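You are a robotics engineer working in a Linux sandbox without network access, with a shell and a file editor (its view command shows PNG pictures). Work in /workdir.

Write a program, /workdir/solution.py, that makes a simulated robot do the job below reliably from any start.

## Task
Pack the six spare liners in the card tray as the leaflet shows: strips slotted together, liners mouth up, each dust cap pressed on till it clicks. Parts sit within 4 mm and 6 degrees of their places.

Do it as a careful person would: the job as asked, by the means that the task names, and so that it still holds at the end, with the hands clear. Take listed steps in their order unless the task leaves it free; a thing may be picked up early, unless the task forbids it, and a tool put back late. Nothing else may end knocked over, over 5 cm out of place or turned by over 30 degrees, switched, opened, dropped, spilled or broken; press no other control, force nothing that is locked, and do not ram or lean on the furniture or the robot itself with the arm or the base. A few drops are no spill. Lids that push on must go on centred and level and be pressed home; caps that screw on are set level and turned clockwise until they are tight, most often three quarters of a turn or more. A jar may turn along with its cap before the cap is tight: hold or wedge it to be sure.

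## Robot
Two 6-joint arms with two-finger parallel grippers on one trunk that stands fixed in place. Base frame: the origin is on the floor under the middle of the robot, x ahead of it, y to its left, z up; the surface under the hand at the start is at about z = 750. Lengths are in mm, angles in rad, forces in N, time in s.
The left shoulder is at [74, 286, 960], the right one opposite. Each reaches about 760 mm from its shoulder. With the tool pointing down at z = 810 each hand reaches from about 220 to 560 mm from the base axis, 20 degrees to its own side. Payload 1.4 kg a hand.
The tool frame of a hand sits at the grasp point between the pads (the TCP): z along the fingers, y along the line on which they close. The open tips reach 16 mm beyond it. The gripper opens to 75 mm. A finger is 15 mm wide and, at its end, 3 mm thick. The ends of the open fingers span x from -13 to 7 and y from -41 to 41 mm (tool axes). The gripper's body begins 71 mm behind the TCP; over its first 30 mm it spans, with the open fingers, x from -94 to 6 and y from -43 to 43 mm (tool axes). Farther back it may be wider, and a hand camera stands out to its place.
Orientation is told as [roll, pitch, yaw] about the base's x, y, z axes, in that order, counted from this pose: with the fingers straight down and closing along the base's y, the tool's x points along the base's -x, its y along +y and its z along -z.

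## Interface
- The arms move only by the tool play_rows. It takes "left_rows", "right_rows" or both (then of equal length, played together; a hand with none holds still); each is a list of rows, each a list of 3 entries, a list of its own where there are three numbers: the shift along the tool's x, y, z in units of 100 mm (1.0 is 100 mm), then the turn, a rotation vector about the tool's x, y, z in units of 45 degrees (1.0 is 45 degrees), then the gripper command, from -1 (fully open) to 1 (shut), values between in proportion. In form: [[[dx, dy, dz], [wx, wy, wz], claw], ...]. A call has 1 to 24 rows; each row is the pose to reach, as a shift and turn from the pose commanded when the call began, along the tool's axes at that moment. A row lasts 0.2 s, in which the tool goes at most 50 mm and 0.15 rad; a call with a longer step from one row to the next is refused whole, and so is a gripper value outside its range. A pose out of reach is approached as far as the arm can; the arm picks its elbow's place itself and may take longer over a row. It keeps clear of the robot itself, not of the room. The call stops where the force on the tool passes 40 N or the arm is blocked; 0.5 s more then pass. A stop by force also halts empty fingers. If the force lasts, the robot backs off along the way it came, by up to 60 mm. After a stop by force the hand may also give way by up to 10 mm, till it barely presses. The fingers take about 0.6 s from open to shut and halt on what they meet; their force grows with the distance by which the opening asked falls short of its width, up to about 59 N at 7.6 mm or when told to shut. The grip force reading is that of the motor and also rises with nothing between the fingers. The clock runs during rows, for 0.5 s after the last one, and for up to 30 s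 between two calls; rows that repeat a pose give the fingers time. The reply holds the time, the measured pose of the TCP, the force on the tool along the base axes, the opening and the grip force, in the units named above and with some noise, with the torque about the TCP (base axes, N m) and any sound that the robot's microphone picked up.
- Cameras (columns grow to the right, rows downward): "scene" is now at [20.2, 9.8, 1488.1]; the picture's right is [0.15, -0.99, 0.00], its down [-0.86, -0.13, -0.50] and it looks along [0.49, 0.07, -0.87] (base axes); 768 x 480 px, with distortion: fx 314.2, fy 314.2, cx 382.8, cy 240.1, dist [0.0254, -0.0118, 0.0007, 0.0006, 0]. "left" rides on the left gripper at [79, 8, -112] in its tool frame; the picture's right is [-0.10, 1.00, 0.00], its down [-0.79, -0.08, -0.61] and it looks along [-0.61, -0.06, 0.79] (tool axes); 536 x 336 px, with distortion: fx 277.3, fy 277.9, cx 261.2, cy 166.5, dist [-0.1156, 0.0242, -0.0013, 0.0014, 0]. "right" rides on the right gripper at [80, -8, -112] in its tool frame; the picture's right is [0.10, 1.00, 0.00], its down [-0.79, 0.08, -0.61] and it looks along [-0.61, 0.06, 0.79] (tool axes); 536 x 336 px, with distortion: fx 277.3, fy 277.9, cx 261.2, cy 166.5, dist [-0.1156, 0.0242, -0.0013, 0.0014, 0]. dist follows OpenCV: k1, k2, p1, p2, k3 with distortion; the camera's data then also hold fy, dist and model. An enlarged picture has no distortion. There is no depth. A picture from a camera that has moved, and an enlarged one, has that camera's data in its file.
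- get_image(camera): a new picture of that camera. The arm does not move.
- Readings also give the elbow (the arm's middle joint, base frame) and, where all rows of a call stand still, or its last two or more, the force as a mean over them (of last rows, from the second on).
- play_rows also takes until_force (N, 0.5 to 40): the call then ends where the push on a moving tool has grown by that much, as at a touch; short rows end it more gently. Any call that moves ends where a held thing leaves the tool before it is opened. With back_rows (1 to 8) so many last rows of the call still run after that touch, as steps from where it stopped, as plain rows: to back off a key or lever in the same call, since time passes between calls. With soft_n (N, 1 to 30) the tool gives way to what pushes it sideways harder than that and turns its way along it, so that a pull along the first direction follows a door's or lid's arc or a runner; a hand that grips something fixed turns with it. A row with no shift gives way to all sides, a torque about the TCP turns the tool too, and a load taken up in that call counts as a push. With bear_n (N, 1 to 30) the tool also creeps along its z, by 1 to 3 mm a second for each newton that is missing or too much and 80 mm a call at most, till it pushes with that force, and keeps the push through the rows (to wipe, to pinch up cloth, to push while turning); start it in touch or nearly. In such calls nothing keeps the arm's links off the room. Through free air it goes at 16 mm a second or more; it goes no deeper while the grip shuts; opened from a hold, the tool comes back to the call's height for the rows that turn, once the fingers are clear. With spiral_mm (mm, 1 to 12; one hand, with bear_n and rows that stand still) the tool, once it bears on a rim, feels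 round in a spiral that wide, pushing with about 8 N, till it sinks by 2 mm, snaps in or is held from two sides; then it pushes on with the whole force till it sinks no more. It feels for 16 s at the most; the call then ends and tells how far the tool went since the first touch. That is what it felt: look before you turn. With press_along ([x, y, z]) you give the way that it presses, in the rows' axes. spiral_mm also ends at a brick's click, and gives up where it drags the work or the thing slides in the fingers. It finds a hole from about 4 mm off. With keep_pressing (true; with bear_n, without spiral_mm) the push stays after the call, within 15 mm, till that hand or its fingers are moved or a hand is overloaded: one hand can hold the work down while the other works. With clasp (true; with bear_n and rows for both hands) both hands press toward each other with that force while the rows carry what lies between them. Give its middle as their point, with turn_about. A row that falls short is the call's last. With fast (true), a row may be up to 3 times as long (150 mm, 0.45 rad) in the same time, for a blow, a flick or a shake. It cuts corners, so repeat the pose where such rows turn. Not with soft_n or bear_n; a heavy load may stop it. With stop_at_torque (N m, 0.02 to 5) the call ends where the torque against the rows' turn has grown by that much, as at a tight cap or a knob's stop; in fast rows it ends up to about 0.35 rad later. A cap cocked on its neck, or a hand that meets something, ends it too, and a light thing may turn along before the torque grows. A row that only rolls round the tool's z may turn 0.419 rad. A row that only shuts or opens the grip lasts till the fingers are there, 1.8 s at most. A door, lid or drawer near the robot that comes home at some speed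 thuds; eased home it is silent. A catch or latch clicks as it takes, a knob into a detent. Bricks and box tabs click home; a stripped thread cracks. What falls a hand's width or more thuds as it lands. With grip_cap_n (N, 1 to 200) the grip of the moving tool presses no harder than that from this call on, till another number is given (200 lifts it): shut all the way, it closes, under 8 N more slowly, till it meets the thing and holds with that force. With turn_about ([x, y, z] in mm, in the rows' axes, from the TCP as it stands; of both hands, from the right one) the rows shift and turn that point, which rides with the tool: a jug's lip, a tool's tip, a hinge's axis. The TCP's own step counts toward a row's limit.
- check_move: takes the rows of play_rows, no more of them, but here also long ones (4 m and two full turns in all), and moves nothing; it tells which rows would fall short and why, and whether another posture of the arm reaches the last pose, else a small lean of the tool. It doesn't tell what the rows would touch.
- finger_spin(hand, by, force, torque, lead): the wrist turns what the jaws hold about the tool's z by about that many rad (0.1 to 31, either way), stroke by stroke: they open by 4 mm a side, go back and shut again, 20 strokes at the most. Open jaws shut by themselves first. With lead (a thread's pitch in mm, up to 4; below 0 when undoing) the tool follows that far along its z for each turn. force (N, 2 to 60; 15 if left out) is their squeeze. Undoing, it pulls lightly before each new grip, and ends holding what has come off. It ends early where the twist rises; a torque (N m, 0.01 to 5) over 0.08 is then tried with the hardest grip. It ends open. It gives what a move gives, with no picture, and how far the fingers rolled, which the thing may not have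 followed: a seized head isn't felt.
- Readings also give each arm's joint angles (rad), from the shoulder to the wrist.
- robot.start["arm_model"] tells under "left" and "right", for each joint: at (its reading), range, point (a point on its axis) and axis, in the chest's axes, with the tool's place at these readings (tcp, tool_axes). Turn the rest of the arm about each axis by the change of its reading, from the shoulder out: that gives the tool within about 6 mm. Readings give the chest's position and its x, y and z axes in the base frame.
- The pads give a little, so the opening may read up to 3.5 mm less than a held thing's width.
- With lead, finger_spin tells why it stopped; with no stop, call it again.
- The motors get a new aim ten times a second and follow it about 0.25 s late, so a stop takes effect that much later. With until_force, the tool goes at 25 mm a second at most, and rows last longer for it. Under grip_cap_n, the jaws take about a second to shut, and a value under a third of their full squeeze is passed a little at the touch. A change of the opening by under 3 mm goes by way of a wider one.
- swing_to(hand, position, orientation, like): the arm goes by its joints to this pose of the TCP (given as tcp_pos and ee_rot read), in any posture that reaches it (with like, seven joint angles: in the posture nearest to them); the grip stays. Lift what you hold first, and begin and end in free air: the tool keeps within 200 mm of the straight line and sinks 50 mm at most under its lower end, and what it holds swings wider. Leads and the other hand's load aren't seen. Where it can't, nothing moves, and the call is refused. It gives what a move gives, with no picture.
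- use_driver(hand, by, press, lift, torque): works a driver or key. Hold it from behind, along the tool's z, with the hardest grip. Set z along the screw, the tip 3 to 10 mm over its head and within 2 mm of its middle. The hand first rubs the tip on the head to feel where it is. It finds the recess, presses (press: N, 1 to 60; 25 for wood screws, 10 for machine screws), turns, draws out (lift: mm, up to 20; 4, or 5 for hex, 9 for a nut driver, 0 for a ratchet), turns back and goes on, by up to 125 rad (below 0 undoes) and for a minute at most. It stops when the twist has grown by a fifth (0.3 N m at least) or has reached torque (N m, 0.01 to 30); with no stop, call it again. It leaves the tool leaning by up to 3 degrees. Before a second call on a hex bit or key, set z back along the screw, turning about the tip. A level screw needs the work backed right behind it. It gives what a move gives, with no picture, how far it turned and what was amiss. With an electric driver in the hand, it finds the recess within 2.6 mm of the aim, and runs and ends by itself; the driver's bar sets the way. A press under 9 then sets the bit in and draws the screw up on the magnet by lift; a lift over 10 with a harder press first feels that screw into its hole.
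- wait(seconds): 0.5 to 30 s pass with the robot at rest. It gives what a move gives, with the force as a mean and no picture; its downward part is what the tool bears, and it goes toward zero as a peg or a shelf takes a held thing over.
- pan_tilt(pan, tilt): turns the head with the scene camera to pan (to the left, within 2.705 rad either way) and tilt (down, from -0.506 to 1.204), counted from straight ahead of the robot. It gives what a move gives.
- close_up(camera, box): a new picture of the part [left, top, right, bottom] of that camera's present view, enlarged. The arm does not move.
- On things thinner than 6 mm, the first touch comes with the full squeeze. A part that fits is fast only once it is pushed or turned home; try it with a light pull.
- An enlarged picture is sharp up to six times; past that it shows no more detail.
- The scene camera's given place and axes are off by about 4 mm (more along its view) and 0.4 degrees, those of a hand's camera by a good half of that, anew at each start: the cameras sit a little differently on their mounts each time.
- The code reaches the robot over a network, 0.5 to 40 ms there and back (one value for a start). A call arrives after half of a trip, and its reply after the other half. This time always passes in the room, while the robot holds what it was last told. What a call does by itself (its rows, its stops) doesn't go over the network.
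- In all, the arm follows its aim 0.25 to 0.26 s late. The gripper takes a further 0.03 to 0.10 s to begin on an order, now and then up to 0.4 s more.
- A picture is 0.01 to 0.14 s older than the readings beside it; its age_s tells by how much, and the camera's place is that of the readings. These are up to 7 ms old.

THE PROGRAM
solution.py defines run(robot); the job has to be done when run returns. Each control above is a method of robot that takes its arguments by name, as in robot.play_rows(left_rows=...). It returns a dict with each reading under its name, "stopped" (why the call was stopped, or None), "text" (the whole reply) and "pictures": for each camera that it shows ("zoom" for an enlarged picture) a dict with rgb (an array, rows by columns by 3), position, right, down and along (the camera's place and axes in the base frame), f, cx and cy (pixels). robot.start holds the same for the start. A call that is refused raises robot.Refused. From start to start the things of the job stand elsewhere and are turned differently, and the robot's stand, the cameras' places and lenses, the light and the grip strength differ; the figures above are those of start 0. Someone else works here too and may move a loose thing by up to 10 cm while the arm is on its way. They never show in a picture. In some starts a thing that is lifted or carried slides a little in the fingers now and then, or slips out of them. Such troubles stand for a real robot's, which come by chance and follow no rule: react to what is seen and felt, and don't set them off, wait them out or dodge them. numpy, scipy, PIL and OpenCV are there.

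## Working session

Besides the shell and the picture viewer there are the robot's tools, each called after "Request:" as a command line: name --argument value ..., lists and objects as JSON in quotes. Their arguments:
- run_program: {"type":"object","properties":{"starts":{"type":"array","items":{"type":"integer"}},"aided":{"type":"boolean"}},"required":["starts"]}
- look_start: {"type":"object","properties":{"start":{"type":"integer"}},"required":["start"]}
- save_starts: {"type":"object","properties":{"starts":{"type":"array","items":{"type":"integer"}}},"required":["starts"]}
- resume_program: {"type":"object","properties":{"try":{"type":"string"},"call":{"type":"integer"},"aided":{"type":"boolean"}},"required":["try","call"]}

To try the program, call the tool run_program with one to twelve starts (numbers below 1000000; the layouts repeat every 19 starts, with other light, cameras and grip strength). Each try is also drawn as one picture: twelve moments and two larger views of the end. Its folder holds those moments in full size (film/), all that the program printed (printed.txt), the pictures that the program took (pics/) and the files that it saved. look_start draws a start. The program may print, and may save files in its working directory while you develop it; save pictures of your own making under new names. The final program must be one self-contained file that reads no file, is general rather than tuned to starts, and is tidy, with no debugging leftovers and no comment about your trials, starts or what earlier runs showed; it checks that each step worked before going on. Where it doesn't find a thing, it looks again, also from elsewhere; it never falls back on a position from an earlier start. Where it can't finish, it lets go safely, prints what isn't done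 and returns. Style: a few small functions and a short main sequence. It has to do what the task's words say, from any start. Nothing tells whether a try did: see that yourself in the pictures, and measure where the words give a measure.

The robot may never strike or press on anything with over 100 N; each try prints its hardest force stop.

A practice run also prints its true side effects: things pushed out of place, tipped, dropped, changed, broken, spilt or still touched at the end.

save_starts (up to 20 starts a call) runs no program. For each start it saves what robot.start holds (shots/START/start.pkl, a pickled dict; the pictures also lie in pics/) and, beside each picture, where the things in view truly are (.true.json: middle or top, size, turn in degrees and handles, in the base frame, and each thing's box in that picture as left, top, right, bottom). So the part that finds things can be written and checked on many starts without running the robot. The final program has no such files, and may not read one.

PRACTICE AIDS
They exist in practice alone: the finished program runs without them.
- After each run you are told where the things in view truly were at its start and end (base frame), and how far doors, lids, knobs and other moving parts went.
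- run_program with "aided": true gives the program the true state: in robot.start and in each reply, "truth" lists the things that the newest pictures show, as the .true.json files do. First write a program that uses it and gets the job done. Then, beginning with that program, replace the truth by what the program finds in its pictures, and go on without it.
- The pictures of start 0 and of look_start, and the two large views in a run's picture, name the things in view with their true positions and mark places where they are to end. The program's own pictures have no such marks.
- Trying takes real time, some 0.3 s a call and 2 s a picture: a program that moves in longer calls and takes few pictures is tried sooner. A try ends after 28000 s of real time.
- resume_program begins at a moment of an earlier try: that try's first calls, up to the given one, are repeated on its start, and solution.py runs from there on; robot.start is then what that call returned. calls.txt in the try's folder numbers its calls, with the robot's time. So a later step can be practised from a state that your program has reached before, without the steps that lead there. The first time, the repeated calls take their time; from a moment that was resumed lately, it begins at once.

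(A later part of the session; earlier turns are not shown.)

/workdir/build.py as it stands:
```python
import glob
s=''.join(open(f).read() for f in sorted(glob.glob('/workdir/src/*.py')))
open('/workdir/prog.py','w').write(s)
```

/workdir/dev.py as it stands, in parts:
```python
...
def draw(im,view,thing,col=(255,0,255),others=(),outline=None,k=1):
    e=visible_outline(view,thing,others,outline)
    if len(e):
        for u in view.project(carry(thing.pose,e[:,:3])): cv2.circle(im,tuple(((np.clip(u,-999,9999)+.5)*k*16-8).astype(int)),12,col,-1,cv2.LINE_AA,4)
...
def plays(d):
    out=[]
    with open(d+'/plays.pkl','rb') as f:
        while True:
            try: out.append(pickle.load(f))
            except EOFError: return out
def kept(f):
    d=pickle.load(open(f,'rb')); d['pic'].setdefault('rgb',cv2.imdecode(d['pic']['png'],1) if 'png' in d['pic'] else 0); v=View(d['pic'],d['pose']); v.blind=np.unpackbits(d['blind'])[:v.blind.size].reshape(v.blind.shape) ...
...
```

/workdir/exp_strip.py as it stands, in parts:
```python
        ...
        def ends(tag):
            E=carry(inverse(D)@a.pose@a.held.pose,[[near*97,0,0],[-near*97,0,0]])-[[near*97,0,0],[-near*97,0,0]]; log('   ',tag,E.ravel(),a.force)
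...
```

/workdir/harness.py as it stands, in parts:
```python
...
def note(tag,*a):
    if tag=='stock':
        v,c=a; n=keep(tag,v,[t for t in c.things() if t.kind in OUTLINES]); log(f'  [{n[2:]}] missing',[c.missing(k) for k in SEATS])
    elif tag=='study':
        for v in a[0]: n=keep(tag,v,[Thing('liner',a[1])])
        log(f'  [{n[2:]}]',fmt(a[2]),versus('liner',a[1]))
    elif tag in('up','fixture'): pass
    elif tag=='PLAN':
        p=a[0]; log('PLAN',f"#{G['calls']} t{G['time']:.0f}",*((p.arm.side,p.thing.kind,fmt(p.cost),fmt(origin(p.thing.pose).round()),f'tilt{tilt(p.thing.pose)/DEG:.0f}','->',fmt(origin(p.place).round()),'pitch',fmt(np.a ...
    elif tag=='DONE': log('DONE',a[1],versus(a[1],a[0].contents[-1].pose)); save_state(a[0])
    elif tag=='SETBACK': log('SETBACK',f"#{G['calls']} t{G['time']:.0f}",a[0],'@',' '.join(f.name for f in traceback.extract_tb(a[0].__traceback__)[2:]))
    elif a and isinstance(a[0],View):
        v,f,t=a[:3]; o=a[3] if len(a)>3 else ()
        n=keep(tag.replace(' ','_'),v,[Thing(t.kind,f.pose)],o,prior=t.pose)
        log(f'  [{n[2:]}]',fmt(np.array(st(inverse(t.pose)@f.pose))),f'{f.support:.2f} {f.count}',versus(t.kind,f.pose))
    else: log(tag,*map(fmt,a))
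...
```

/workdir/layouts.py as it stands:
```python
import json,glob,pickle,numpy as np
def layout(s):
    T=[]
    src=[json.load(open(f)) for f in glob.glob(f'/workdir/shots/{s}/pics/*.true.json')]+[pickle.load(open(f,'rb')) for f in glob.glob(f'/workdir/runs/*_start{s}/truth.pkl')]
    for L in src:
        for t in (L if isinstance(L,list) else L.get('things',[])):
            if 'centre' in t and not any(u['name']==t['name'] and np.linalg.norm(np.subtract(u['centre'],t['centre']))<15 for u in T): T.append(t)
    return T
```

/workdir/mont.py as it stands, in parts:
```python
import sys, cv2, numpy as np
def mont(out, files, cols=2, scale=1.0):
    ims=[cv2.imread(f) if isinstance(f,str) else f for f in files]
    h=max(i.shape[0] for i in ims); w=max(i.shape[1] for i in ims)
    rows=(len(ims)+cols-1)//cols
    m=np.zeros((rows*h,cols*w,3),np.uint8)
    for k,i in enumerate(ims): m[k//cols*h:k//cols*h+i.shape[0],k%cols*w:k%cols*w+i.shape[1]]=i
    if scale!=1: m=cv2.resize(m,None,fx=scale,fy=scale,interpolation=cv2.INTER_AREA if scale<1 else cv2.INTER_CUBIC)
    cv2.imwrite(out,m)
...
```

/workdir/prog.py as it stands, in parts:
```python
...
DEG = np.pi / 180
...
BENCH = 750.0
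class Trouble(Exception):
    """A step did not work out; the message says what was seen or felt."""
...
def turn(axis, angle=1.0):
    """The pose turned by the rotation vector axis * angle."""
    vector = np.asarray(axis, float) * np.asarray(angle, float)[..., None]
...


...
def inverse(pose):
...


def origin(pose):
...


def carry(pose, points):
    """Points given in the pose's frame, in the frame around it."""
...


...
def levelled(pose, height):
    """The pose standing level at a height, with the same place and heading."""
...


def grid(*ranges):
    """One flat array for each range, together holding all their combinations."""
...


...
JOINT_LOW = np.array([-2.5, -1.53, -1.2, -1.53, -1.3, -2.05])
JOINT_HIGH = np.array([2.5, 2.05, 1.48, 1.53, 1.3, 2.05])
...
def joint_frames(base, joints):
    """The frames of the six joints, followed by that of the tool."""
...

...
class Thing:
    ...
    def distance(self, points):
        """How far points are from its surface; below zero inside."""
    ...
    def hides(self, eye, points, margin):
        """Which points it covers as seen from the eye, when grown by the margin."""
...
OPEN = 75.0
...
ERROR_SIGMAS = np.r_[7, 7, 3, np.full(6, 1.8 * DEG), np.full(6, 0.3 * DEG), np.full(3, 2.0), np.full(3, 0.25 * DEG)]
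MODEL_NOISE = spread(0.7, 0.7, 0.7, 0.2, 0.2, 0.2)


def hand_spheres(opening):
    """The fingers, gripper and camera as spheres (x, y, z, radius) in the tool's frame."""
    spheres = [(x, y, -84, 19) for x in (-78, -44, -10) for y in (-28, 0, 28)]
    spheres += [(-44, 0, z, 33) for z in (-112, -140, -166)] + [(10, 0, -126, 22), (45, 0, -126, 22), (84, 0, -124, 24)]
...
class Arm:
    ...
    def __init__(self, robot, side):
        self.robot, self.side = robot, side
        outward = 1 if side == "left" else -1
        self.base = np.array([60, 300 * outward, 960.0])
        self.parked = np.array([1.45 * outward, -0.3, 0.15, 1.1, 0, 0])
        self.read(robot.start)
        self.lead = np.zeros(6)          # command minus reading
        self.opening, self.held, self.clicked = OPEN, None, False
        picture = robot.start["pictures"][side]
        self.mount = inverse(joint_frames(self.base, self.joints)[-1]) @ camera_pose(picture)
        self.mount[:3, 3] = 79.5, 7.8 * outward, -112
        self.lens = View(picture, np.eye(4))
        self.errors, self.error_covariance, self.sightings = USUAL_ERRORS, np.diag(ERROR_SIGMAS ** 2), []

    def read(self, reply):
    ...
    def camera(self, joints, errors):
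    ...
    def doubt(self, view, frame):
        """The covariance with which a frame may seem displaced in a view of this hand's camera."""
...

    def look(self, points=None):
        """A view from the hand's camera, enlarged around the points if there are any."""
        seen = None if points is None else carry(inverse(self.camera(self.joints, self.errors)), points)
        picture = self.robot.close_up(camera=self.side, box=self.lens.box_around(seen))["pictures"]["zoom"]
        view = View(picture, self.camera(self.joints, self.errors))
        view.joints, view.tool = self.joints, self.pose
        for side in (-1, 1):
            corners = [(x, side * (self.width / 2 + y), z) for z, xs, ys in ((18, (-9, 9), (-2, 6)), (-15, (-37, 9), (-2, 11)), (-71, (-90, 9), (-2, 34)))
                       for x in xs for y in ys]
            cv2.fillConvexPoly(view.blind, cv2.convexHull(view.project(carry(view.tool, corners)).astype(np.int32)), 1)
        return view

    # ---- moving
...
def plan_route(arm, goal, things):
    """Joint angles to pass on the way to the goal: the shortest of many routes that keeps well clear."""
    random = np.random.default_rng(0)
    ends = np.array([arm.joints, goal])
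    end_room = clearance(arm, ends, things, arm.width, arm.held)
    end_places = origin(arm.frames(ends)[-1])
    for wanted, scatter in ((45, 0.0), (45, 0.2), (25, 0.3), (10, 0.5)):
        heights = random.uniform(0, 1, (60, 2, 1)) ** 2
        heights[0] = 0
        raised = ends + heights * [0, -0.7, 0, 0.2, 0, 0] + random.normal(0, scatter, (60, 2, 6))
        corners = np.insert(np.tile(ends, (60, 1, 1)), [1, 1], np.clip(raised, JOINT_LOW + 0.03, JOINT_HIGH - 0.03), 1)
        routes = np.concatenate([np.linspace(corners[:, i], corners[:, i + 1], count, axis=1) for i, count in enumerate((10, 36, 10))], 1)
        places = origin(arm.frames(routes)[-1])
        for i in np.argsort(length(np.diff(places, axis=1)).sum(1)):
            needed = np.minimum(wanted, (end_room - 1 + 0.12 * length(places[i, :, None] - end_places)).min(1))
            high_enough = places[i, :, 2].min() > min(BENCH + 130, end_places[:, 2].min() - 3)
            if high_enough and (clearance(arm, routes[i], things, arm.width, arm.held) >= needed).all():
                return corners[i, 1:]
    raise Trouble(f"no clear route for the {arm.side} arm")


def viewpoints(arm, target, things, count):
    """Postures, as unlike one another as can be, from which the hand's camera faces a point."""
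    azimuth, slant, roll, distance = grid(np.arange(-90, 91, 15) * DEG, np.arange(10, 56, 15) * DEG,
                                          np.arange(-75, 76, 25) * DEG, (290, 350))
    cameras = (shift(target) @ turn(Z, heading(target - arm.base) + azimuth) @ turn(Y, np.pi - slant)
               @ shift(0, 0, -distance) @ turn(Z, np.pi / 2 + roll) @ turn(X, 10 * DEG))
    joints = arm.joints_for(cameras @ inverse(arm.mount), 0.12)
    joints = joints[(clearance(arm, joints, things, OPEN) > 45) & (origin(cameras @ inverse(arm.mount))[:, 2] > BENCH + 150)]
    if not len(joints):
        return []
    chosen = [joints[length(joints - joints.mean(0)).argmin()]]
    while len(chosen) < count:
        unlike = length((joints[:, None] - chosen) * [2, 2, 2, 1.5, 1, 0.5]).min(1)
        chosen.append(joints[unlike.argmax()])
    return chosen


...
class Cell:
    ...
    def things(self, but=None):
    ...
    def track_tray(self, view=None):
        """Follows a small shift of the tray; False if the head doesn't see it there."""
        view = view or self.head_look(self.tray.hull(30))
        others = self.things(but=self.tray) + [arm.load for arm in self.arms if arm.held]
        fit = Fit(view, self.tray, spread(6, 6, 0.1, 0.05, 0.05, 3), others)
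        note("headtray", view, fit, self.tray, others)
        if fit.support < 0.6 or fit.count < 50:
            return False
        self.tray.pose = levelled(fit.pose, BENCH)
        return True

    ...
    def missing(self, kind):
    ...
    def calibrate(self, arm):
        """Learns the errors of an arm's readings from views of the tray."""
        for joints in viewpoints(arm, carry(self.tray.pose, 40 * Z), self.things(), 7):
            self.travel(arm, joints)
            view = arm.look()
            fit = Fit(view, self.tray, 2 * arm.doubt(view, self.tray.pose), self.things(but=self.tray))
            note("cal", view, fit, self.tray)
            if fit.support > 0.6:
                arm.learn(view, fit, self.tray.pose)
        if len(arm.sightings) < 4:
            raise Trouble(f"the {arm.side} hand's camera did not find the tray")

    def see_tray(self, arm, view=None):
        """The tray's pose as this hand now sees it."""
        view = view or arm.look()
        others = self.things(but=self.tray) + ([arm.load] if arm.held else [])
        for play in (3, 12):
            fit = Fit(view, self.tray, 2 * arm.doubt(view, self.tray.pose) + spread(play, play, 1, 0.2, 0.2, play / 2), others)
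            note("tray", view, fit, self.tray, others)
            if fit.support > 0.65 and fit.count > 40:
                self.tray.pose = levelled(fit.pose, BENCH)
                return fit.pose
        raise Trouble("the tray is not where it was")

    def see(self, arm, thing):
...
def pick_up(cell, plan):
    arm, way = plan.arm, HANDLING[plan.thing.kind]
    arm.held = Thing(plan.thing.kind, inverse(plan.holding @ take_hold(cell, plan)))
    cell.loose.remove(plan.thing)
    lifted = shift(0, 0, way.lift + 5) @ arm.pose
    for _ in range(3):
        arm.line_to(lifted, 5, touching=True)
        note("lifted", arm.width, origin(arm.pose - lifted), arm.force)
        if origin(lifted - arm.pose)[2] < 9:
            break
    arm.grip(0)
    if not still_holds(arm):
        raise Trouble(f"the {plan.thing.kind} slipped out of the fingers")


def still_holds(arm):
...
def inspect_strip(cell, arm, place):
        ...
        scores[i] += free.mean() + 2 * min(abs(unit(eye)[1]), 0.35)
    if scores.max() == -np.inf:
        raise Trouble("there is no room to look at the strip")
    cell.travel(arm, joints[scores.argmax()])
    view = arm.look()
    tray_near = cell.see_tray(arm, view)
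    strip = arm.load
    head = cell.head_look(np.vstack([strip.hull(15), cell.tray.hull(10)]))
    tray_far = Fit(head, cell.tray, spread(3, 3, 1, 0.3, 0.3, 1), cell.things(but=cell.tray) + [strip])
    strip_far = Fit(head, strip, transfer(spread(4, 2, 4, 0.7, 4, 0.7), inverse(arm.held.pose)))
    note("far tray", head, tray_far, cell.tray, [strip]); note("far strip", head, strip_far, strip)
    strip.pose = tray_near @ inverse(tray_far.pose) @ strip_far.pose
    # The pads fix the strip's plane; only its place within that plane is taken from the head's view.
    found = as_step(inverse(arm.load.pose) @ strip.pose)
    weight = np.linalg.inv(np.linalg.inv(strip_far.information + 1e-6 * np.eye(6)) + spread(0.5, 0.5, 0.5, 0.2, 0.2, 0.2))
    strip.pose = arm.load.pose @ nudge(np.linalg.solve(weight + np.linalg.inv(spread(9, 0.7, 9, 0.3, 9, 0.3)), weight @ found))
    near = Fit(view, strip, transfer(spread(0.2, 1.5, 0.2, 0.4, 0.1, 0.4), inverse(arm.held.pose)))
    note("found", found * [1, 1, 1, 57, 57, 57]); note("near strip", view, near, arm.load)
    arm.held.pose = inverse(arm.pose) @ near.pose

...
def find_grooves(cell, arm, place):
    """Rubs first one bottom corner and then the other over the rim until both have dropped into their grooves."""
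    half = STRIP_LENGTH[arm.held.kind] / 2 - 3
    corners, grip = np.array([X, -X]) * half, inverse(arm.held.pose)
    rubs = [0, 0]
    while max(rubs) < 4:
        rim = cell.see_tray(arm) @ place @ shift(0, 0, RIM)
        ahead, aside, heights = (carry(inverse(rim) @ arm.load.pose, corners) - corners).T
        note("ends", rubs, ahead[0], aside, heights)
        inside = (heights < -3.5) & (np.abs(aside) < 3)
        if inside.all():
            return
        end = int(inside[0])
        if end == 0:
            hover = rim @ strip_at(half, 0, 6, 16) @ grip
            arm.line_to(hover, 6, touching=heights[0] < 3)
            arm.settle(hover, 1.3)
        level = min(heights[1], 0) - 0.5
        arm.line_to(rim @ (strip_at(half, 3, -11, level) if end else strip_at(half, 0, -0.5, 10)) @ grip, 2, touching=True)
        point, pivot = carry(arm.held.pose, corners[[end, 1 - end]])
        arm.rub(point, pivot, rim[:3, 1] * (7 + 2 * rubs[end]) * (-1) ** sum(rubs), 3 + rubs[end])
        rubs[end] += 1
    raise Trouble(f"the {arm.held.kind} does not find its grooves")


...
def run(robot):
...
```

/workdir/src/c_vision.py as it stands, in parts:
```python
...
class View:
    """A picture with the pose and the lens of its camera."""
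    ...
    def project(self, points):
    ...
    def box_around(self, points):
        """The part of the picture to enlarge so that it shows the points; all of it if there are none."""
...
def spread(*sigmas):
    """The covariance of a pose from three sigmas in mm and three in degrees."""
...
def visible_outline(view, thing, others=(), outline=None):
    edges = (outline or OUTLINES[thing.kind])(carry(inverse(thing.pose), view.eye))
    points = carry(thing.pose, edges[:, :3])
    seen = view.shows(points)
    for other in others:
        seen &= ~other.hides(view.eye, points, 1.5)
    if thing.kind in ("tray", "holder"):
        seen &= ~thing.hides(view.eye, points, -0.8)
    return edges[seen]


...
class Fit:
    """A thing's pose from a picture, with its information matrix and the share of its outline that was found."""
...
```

```bash
cd /workdir && for s in 0 16; do echo "== $s"; grep -vE "_cal|^STATE" runs/025_start$s/log.txt | cut -c1-130 | head -34; done; grep -h "stock" runs/025_start{3,13}/log.txt | head -4
```

```text
== 0
  [001_stock] missing [0, 0, 0, 6]
PLAN #64 t153
PLAN #64 t153 right long strip 0.01 [561.0 -318.0 756.0] tilt0 -> [431.0 -75.0 753.0] pitch [19.8 20.1]
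  [016_see] [-0.4 5.1 0.7 1.1 0.0 0.3] 0.75 96 err[5.7 2.3 0.5] tilt 1/0
gripped 1.50 [0.4 -1.1 1.7]
lifted 1.50 [-0.5 -0.1 -5.5] [0.4 -0.2 -0.5]
  [017_tray] [-3.3 4.7 -0.9 0.9 -0.1 0.7] 0.71 189 err[-1.1 -3.5 -0.9] tilt 1/0
  [018_far_tray] [0.0 0.0 0.0 0.0 0.0 0.0] 0.00 0 err[-1.4 -3.5 0.0] tilt 0/0
  [019_far_strip] [-0.4 -5.7 -10.7 -1.3 3.2 0.2] 0.40 91 err[2.1 17.3 3.5] tilt 3/6
found [-0.4 -4.6 -11.6 -2.0 3.2 0.2]
  [020_near_strip] [0.4 -1.6 -16.3 -0.1 2.9 -0.5] 0.94 65 err[5.5 17.2 -2.1] tilt 3/6
  [021_tray] [-1.4 -1.6 3.4 0.4 0.3 -0.1] 0.70 177 err[0.9 -3.8 3.4] tilt 1/0
ends [0, 0] -1.39 [-0.3 -0.4] [30.4 31.3]
  [022_tray] [-1.2 -1.5 2.8 0.7 0.1 -0.1] 0.70 184 err[2.9 -4.1 2.8] tilt 1/0
ends [1, 0] -2.37 [-2.4 -2.9] [-1.8 8.1]
  [023_tray] [-1.0 0.1 2.8 0.7 0.2 -0.2] 0.69 181 err[3.2 -5.0 2.8] tilt 1/0
ends [2, 0] -0.97 [0.3 0.1] [-3.2 9.0]
  [024_tray] [0.7 -0.2 2.8 0.6 0.2 0.2] 0.73 193 err[3.0 -4.3 2.8] tilt 1/0
ends [3, 0] 0.82 [-1.0 -0.4] [0.2 10.6]
SETBACK #110 t237 the long strip does not find its grooves @ put_strip find_grooves
  [025_headtray] [0.0 0.0 0.0 0.0 0.0 0.0] 0.00 0 err[2.8 -4.6 0.0] tilt 0/0
  [026_stock] missing [0, 0, 0, 6]
PLAN #120 t250 right long strip 0.00 [26.0 2.0 69.0] tilt163 -> [431.0 -75.0 753.0] pitch [180.0 17.0]
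   ! 121 the right upper arm leant on something, up to 6 N
  [027_tray] [6.9 -1.5 3.7 0.6 -0.3 0.8] 0.74 169 err[-0.4 8.3 3.8] tilt 1/0
  [028_far_tray] [0.0 0.0 0.0 0.0 0.0 0.0] 0.00 0 err[-0.7 8.4 0.0] tilt 0/0
  [029_far_strip] [9.8 1.8 -5.2 -0.4 -6.2 1.1] 0.51 118 err[9.8 1.9 -10.2] tilt 7/7
found [9.3 1.0 -1.4 0.1 -6.4 1.1]
  [030_near_strip] [8.5 0.0 -2.9 0.2 -6.1 0.6] 0.92 69 err[12.3 1.3 -8.0] tilt 6/7
  [031_tray] [0.1 0.8 2.4 0.8 0.1 -0.1] 0.72 173 err[-1.1 8.3 2.4] tilt 1/0
ends [0, 0] 0.15 [-0.1 -0.5] [31.6 31.3]
  [032_tray] [0.4 -1.8 2.0 0.8 0.0 0.0] 0.77 189 err[0.3 9.5 1.9] tilt 1/0
ends [1, 0] -1.01 [0.4 2.7] [-4.9 6.9]
  [033_tray] [0.3 -0.2 1.6 0.8 0.0 0.0] 0.75 192 err[0.3 9.9 1.6] tilt 1/0
== 16
  [001_stock] missing [0, 0, 0, 6]
PLAN #64 t152
PLAN #64 t152 right long strip 0.44 [567.0 -327.0 756.0] tilt0 -> [446.0 -99.0 753.0] pitch [19.9 20.2]
  [016_see] [0.8 -9.9 0.3 0.2 0.0 -0.3] 0.97 139 err[-3.6 -7.6 0.4] tilt 0/0
gripped 1.80 [-0.2 1.3 1.4]
lifted 1.80 [0.5 0.4 -3.7] [-0.9 -0.7 -1.8]
  [017_tray] [2.9 -0.1 3.1 -0.3 0.1 0.1] 0.99 224 err[9.8 -6.7 3.1] tilt 0/0
  [018_far_tray] [0.0 0.0 0.0 0.0 0.0 0.0] 0.00 0 err[9.9 -6.9 0.0] tilt 0/0
  [019_far_strip] [-3.3 0.4 2.1 -0.2 0.7 -0.2] 0.92 198 err[7.0 -6.9 0.0] tilt 1/1
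found [-3.8 -0.2 5.2 0.1 0.5 -0.2]
  [020_near_strip] [-3.8 1.9 4.9 0.4 0.5 -0.4] 0.95 58 err[8.3 -7.1 2.8] tilt 1/1
  [021_tray] [-2.1 -3.7 5.7 -0.3 0.1 -0.3] 0.98 247 err[8.0 -10.6 5.7] tilt 0/0
ends [0, 0] -1.18 [-2.4 -3.2] [27.8 27.7]
  [022_tray] [0.3 -0.6 5.8 -0.2 0.2 -0.1] 0.98 253 err[8.4 -11.2 5.8] tilt 0/0
ends [1, 0] -0.34 [0.7 0.8] [-0.4 9.6]
  [023_tray] [-0.3 0.2 5.6 -0.3 0.2 0.1] 0.97 255 err[8.0 -10.9 5.6] tilt 0/0
ends [2, 0] 2.38 [2.2 2.9] [-3.7 3.5]
  [024_tray] [-0.4 0.6 5.3 -0.3 0.2 0.0] 0.97 258 err[7.5 -10.4 5.3] tilt 0/0
ends [2, 1] 2.46 [2.4 0.6] [-3.9 6.0]
  [025_tray] [0.2 -0.5 5.1 -0.3 0.2 0.0] 0.97 258 err[7.8 -10.9 5.1] tilt 0/0
ends [2, 2] 2.91 [2.4 0.9] [-4.1 5.8]
  [026_tray] [-0.3 0.7 5.2 -0.3 0.2 0.0] 0.96 254 err[7.5 -10.2 5.2] tilt 0/0
ends [2, 3] 2.78 [2.6 -0.6] [-4.3 5.4]
SETBACK #102 t236 the long strip does not find its grooves @ put_strip find_grooves
  [027_headtray] [0.0 0.0 0.0 0.0 0.0 0.0] 0.00 0 err[8.4 -10.3 0.0] tilt 0/0
  [028_stock] missing [0, 0, 0, 6]
PLAN #112 t248 right long strip 0.00 [16.0 -2.0 53.0] tilt160 -> [446.0 -99.0 753.0] pitch [180.0 19.7]
  [029_tray] [4.4 0.8 4.9 -0.3 -0.2 0.1] 1.00 240 err[11.8 -5.7 4.9] tilt 1/0
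  [030_far_tray] [0.0 0.0 0.0 0.0 0.0 0.0] 0.00 0 err[12.0 -5.9 0.0] tilt 0/0
  [031_far_strip] [1.2 -1.9 -1.4 -0.7 -0.2 0.1] 0.95 206 err[6.4 -7.0 0.7] tilt 0/1
found [1.0 -2.8 3.5 -0.1 -0.4 0.1]
  [032_near_strip] [0.8 0.1 2.8 -0.1 -0.2 0.1] 0.95 56 err[8.1 -7.5 4.9] tilt 0/1
  [033_tray] [-3.5 -4.9 5.4 -0.3 0.1 -0.3] 0.97 238 err[8.8 -10.7 5.4] tilt 0/0
ends [0, 0] -3.89 [-3.3 -4.0] [28.1 29.0]
  [001_stock] missing [0, 0, 0, 6]
  [026_stock] missing [0, 0, 0, 6]
  [059_stock] missing [0, 0, 0, 6]
  [092_stock] missing [0, 0, 0, 6]
```

```bash
cd /workdir && grep -E "_cal" runs/025_start0/log.txt | cut -c1-130; grep -h "!" runs/025_start*/log.txt | cut -c1-100 | head; python3 mont.py v/a.png 3 0.7 runs/025_start0/k/0{10,16,17,19,20,22}_*.jpg
```

```text
  [002_cal] [17.8 21.0 -31.9 5.1 -3.4 0.6] 0.99 301 err[-22.9 7.3 -32.1] tilt 6/0
  [003_cal] [5.8 -3.6 -3.3 0.6 -0.7 0.2] 0.84 220 err[2.1 8.2 -3.3] tilt 1/0
  [004_cal] [4.8 0.8 -0.1 0.2 -0.6 0.0] 0.81 229 err[-1.6 5.2 -0.1] tilt 1/0
  [005_cal] [1.5 -1.5 -0.3 0.0 -0.1 0.2] 0.75 188 err[1.8 3.5 -0.3] tilt 0/0
  [006_cal] [-1.7 0.5 -0.5 0.1 0.2 0.0] 0.77 227 err[1.5 -0.2 -0.5] tilt 0/0
  [007_cal] [2.1 -2.0 -0.9 0.2 -0.4 0.0] 0.77 198 err[2.0 4.2 -0.9] tilt 0/0
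  [008_cal] [1.6 -0.8 -0.3 0.0 -0.2 0.1] 0.73 194 err[1.1 3.3 -0.3] tilt 0/0
  [009_cal] [-29.2 25.1 -36.7 -0.5 3.0 -3.2] 0.86 238 err[-8.3 -34.7 -36.9] tilt 3/0
  [010_cal] [13.1 -15.0 -0.8 0.9 -2.3 -1.9] 0.80 232 err[9.2 19.4 -0.7] tilt 2/0
  [011_cal] [-3.8 -8.9 9.4 -1.0 -1.0 -1.6] 0.67 220 err[10.5 1.7 9.4] tilt 2/0
  [012_cal] [3.5 -2.7 -0.8 0.0 -0.5 1.9] 0.79 253 err[2.0 5.7 -0.7] tilt 1/0
  [013_cal] [6.0 13.7 2.9 1.7 -0.8 0.2] 0.64 185 err[-13.0 0.5 2.8] tilt 2/0
  [014_cal] [-4.0 -0.6 -1.1 0.0 -0.2 0.5] 0.74 202 err[3.5 -1.8 -1.1] tilt 0/0
  [015_cal] [0.2 2.2 0.2 0.5 -0.1 0.1] 0.72 212 err[-0.6 0.8 0.2] tilt 0/0
   ! 121 the right upper arm leant on something, up to 6 N
   ! 154 the right upper arm leant on something, up to 6 N
   ! 201 the right upper arm leant on something, up to 7 N
   ! 241 the right upper arm leant on something, up to 8 N
   ! 287 the right upper arm leant on something, up to 9 N
```

View /workdir/runs/025_start0/film.png

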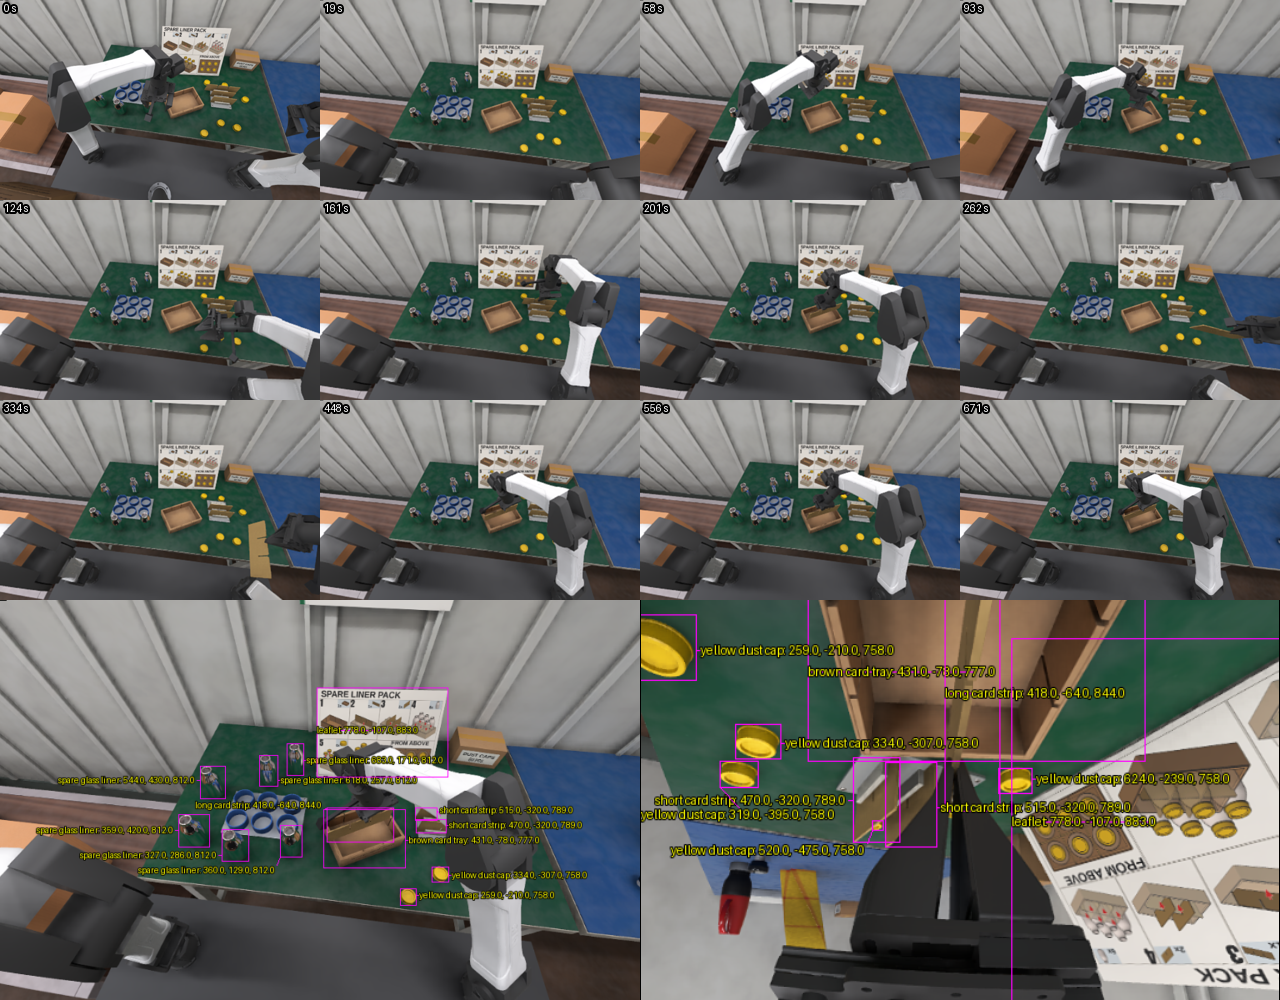

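View /workdir/v/a.png

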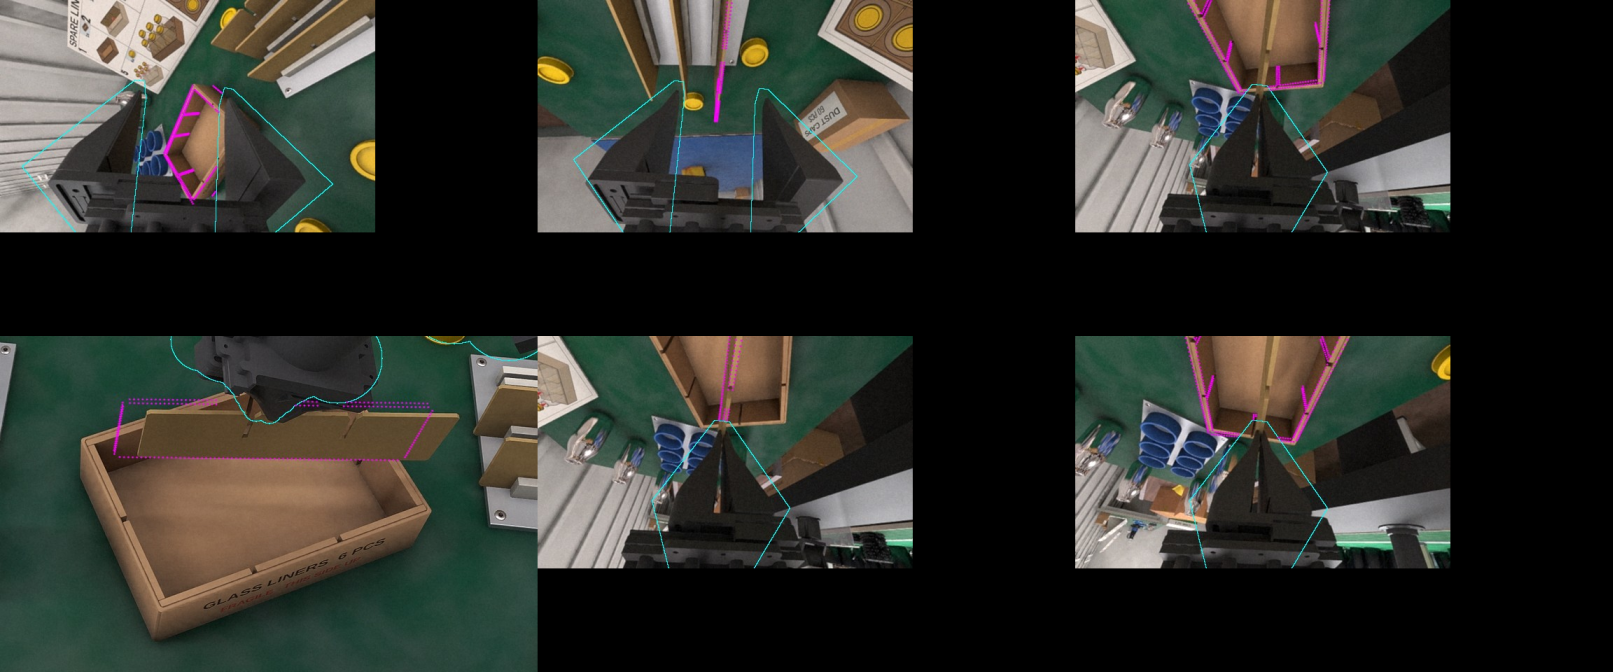

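```bash
cd /workdir && sed -n '108,123p' runs/025_start0/calls.txt | cut -c1-200; python3 -c "
from dev import *
for p in plays('runs/025_start0'):
    if 108<p['n']<124: print(p)"
```

```text
108 229.7 s play_rows
109 231.6 s play_rows
110 236.9 s play_rows
111 238.2 s play_rows
112 240.4 s play_rows
113 246.0 s play_rows
114 250.5 s play_rows
115 250.5 s close_up
116 250.6 s close_up
117 250.6 s close_up
118 250.6 s close_up
119 250.7 s close_up
120 250.7 s close_up
121 262.1 s play_rows
122 265.2 s play_rows
123 267.0 s play_rows
{'n': 109, 'side': 'right', 't': 231.6, 'p': [423.9, -96.1, 891.1], 'F': [1.8, 0.9, 0.9], 'w': 1.5, 'stopped': None, 'text': ''}
{'n': 110, 'side': 'right', 't': 236.9, 'p': [422.4, -97.3, 885.4], 'F': [-2.6, -1.1, 0.2], 'w': 1.5, 'stopped': None, 'text': ''}
{'n': 111, 'side': 'left', 't': 238.2, 'p': [94.1, 574.9, 1084.9], 'F': [0.0, -0.2, 1.0], 'w': 75.0, 'stopped': None, 'text': ''}
{'n': 112, 'side': 'right', 't': 240.4, 'p': [422.2, -97.6, 916.0], 'F': [0.8, 0.7, -1.5], 'w': 1.5, 'stopped': None, 'text': ''}
{'n': 113, 'side': 'right', 't': 246.0, 'p': [436.2, -454.0, 1130.6], 'F': [3.0, 0.0, 2.1], 'w': 1.5, 'stopped': None, 'text': ''}
{'n': 114, 'side': 'right', 't': 250.5, 'p': [94.5, -579.4, 1084.7], 'F': [0.3, -0.3, 0.1], 'w': 1.5, 'stopped': None, 'text': ''}
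{'n': 121, 'side': 'right', 't': 262.1, 'p': [248.3, -359.5, 1057.9], 'F': [0.2, -0.4, 0.0], 'w': 1.5, 'stopped': None, 'text': 'the right upper arm leant on something, up to 6 N'}
{'n': 122, 'side': 'right', 't': 265.2, 'p': [414.4, -113.9, 963.2], 'F': [-1.7, -1.6, 0.4], 'w': 1.5, 'stopped': None, 'text': ''}
{'n': 123, 'side': 'right', 't': 267.0, 'p': [425.7, -96.4, 927.4], 'F': [-2.8, -2.9, -1.2], 'w': 1.5, 'stopped': None, 'text': ''}
```

```bash
cd /workdir && cat > show.py <<'EOF'
"""show.py out cols scale pkl... : redraws kept fits enlarged"""
from dev import *
out,cols,k=sys.argv[1],int(sys.argv[2]),float(sys.argv[3]); ims=[]
for f in sys.argv[4:]:
    v,d=kept(f); s=k*768/v.rgb.shape[1]; im=cv2.resize(v.rgb[...,::-1],None,fx=s,fy=s,interpolation=cv2.INTER_CUBIC if s>1 else cv2.INTER_AREA)
    for t in d['things']: draw(im,v,t,others=[o for o in d['others'] if o.kind!='trunk'],k=s,outline=lip_outline if '_lip' in f else None)
    cv2.putText(im,f.split('start')[1][:-4],(4,14),0,.45,(255,255,255),1); ims.append(im)
h,w=np.max([i.shape[:2] for i in ims],0); M=np.zeros((-(-len(ims)//cols)*h,cols*w,3),np.uint8)
for i,im in enumerate(ims): M[i//cols*h:,i%cols*w:][:im.shape[0],:im.shape[1]]=im
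cv2.imwrite(out,M)
EOF
python3 show.py v/a.png 2 1.0 runs/025_start0/k/0{02,05,13,17}_*.pkl
```

```text
(no output)
```

View /workdir/v/a.png

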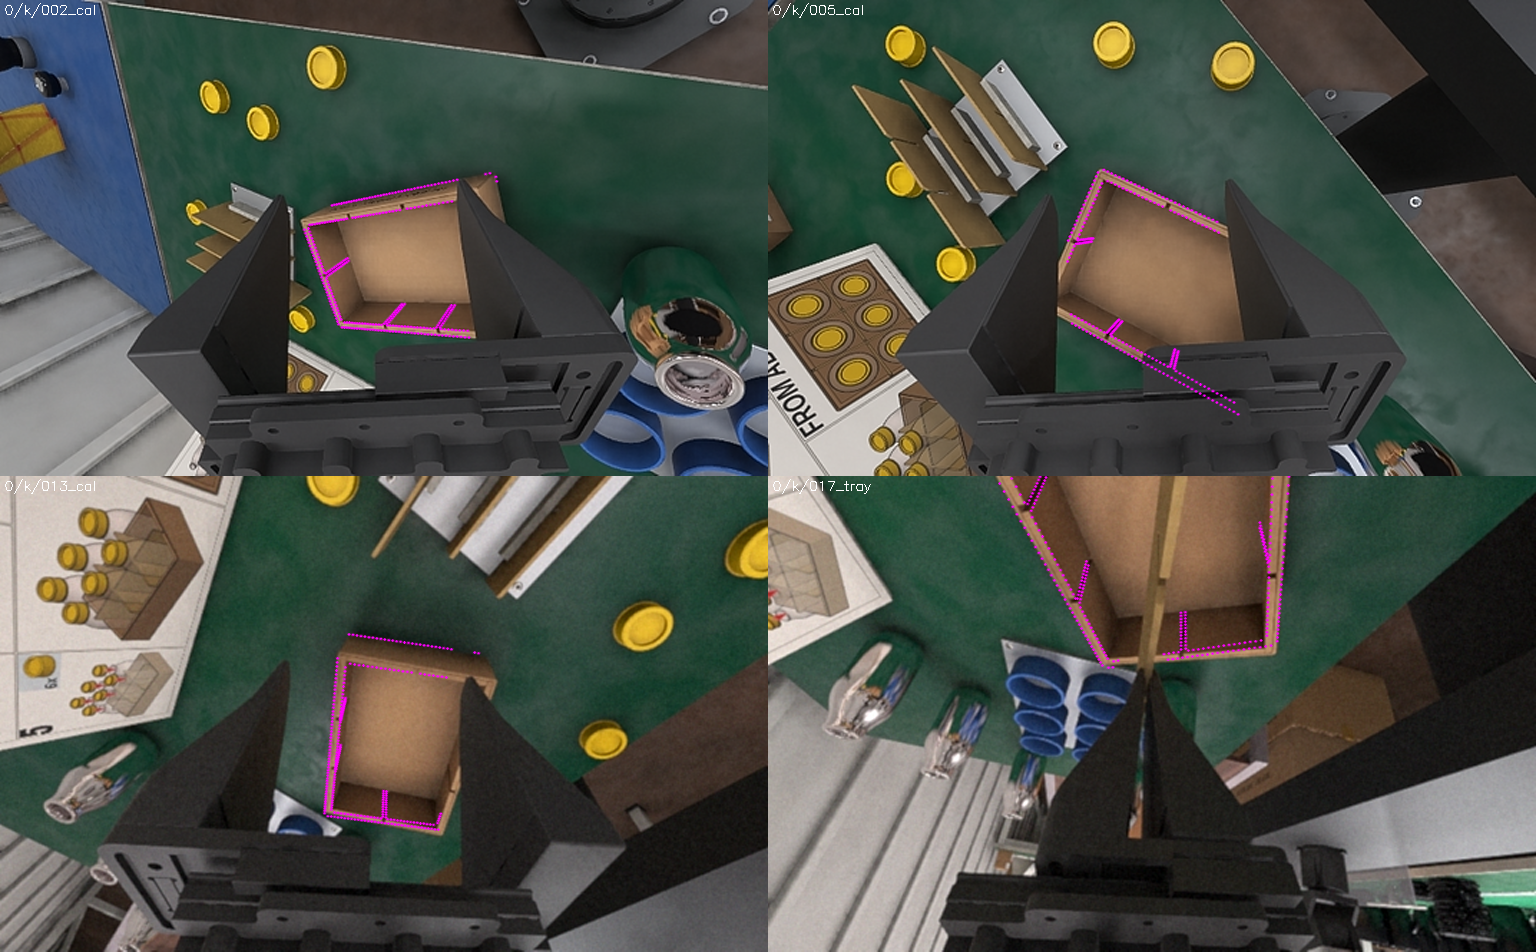

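```bash
cd /workdir && cat > ed.py <<'EOF'
import glob,subprocess
def sub(old,new,count=1):
    hits=[f for f in sorted(glob.glob('/workdir/src/*.py')) if old in open(f).read()]
    n=sum(open(f).read().count(old) for f in hits)
    assert n==count,(n,old)
    for f in hits: s=open(f).read(); open(f,'w').write(s.replace(old,new))
def define(head,new):
    """replaces the function or method that begins with head"""
    hits=[f for f in sorted(glob.glob('/workdir/src/*.py')) if head in open(f).read()]; assert len(hits)==1,(hits,head)
    L=open(hits[0]).read().split('\n'); I=[i for i,l in enumerate(L) if l.strip().startswith(head)]; assert len(I)==1,head; i=I[0]; ind=len(L[i])-len(L[i].lstrip()); j=i+1
    while j<len(L) and (not L[j].strip() or len(L[j])-len(L[j].lstrip())>ind): j+=1
    k=j
    while not L[k-1].strip(): k-=1
    L[i:k if new else j]=new.strip('\n').split('\n') if new else []; open(hits[0],'w').write('\n'.join(L).rstrip('\n')+'\n')
def build(): subprocess.run('python3 build.py && python3 -c "import harness"',shell=True,check=True,cwd='/workdir')
EOF
python3 - <<'EOF'
from ed import *
sub('''        seen &= ~other.hides(view.eye, points, 1.5)
''','''        if other.distance(view.eye) > 2:
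            seen &= ~other.hides(view.eye, points, 1.5)
''')
define('def look(self',"""
    def look(self, points=None):
        \"\"\"A view from the hand's camera, enlarged around the points if there are any.\"\"\"
        seen = None if points is None else carry(inverse(self.camera(self.joints, self.errors)), points)
        picture = self.robot.close_up(camera=self.side, box=self.lens.box_around(seen))["pictures"]["zoom"]
        view = View(picture, self.camera(self.joints, self.errors))
        view.joints, view.tool = self.joints, self.pose
        finger = FINGER + Y * self.width / 2
        for corners in (finger, finger * [1, -1, 1], PALM):
            cv2.fillConvexPoly(view.blind, cv2.convexHull(view.project(carry(view.tool, corners)).astype(np.int32)), 1)
        return view
""")
sub('''MODEL_NOISE = spread(0.7, 0.7, 0.7, 0.2, 0.2, 0.2)
''','''MODEL_NOISE = spread(0.7, 0.7, 0.7, 0.2, 0.2, 0.2)
# The corners of what a hand's camera sees of its own hand.
FINGER = np.vstack([np.transpose(grid(*spans)) for spans in
                    (((-9, 9), (-2, 6), 18), ((-37, 9), (-2, 11), -15), ((-90, 9), (-2, 34), -71))])
PALM = np.transpose(grid((-95, 9), (-48, 48), (-62, -110)))
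''')
sub("turn(Z, np.pi / 2 + roll) @ turn(X, 10 * DEG))","turn(Z, np.pi / 2 + roll) @ turn(X, -12 * DEG))")
sub("[1.45 * outward, -0.3, 0.15, 1.1, 0, 0]","[1.45 * outward, -0.25, -0.1, 1.2, 0, 0]")
sub('''        corners = np.insert(np.tile(ends, (60, 1, 1)), [1, 1], np.clip(raised, JOINT_LOW + 0.03, JOINT_HIGH - 0.03), 1)
''','''        raised[..., 1] = np.maximum(raised[..., 1], min(-0.6, *ends[:, 1]))
        corners = np.insert(np.tile(ends, (60, 1, 1)), [1, 1], np.clip(raised, JOINT_LOW + 0.03, JOINT_HIGH - 0.03), 1)
''')
open('src/c_vision.py','a').write('''

def widening_fit(view, thing, covariance, others=(), outline=None):
    """A fit that looks ever farther from the expected pose while much of the outline is missing."""
    fits = []
    for scale in (1, 2.2, 4.5):
        fits.append(Fit(view, thing, scale ** 2 * covariance, others, outline))
        if fits[-1].support > 0.9:
            break
    return fits[np.argmax([fit.support - 0.04 * i for i, fit in enumerate(fits)])]
''')
sub("fit = Fit(view, self.tray, 2 * arm.doubt(view, self.tray.pose), self.things(but=self.tray))","fit = widening_fit(view, self.tray, 2 * arm.doubt(view, self.tray.pose), self.things(but=self.tray))")
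sub('''            if fit.support > 0.6:
                arm.learn''','''            if fit.support > 0.8 and fit.count > 100:
                arm.learn''')
define('def see_tray(',"""
    def see_tray(self, arm, view=None):
        \"\"\"The tray's pose as this hand now sees it.\"\"\"
        view = view or arm.look()
        others = self.things(but=self.tray) + ([arm.load] if arm.held else [])
        fit = widening_fit(view, self.tray, 2 * arm.doubt(view, self.tray.pose) + spread(3, 3, 1, 0.2, 0.2, 1.5), others)
        note("tray", view, fit, self.tray, others)
        if fit.support < 0.65 or fit.count < 40:
            raise Trouble("the tray is not where it was")
        self.tray.pose = levelled(fit.pose, BENCH)
        return fit.pose
""")
sub("fit = Fit(view, self.tray, spread(6, 6, 0.1, 0.05, 0.05, 3), others)","fit = widening_fit(view, self.tray, spread(5, 5, 0.3, 0.15, 0.15, 2.5), others)")
sub("tray_far = Fit(head","tray_far = widening_fit(head")
sub("strip_far = Fit(head","strip_far = widening_fit(head")
sub('''    strip.pose = tray_near @''','''    if min(tray_far.support, strip_far.support) < 0.6:
        raise Trouble("the head does not see the strip over the tray")
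    strip.pose = tray_near @''')
sub('''    rubs = [0, 0]
    while max(rubs) < 4:''','''    rubs, end = [0, 0], 0
    while max(rubs) < 5:''')
sub("inside = (heights < -3.5) & (np.abs(aside) < 3)","inside = (heights < [-3.5 - 4.5 * end, -3.5]) & (np.abs(aside) < 3)")
sub('''    if not still_holds(arm):
        arm.held = None
        arm.grip''','''    if not still_holds(arm) and arm.opening < OPEN:
        arm.held = None
        arm.grip''')
build()
EOF
sed -i "s/fmt(np.arccos(-np.array(\[(p.thing.pose@p.closing)\[2,2\],(p.place@p.holding)\[2,2\]\]))\/DEG)/fmt(np.arccos(-.9999*np.array([(p.thing.pose@p.closing)[2,2],(p.place@p.holding)[2,2]]))\/DEG)/" harness.py
python3 - <<'EOF'
from dev import *
print(origin(joint_frames(np.array([60,-300,960.]),np.array([-1.45,-.25,-.1,1.2,0,0]))[-1]))
v,d=kept('runs/025_start0/k/005_cal.pkl'); im=v.rgb[...,::-1].copy()
f=FINGER+Y*37.5
for c in (f,f*[1,-1,1],PALM): cv2.polylines(im,[cv2.convexHull(v.project(carry(v.tool,c)).astype(np.int32))],True,(255,255,0))
cv2.imwrite('v/a.png',im)
EOF
```

```text
[  94.9 -587.7 1146.6]
```

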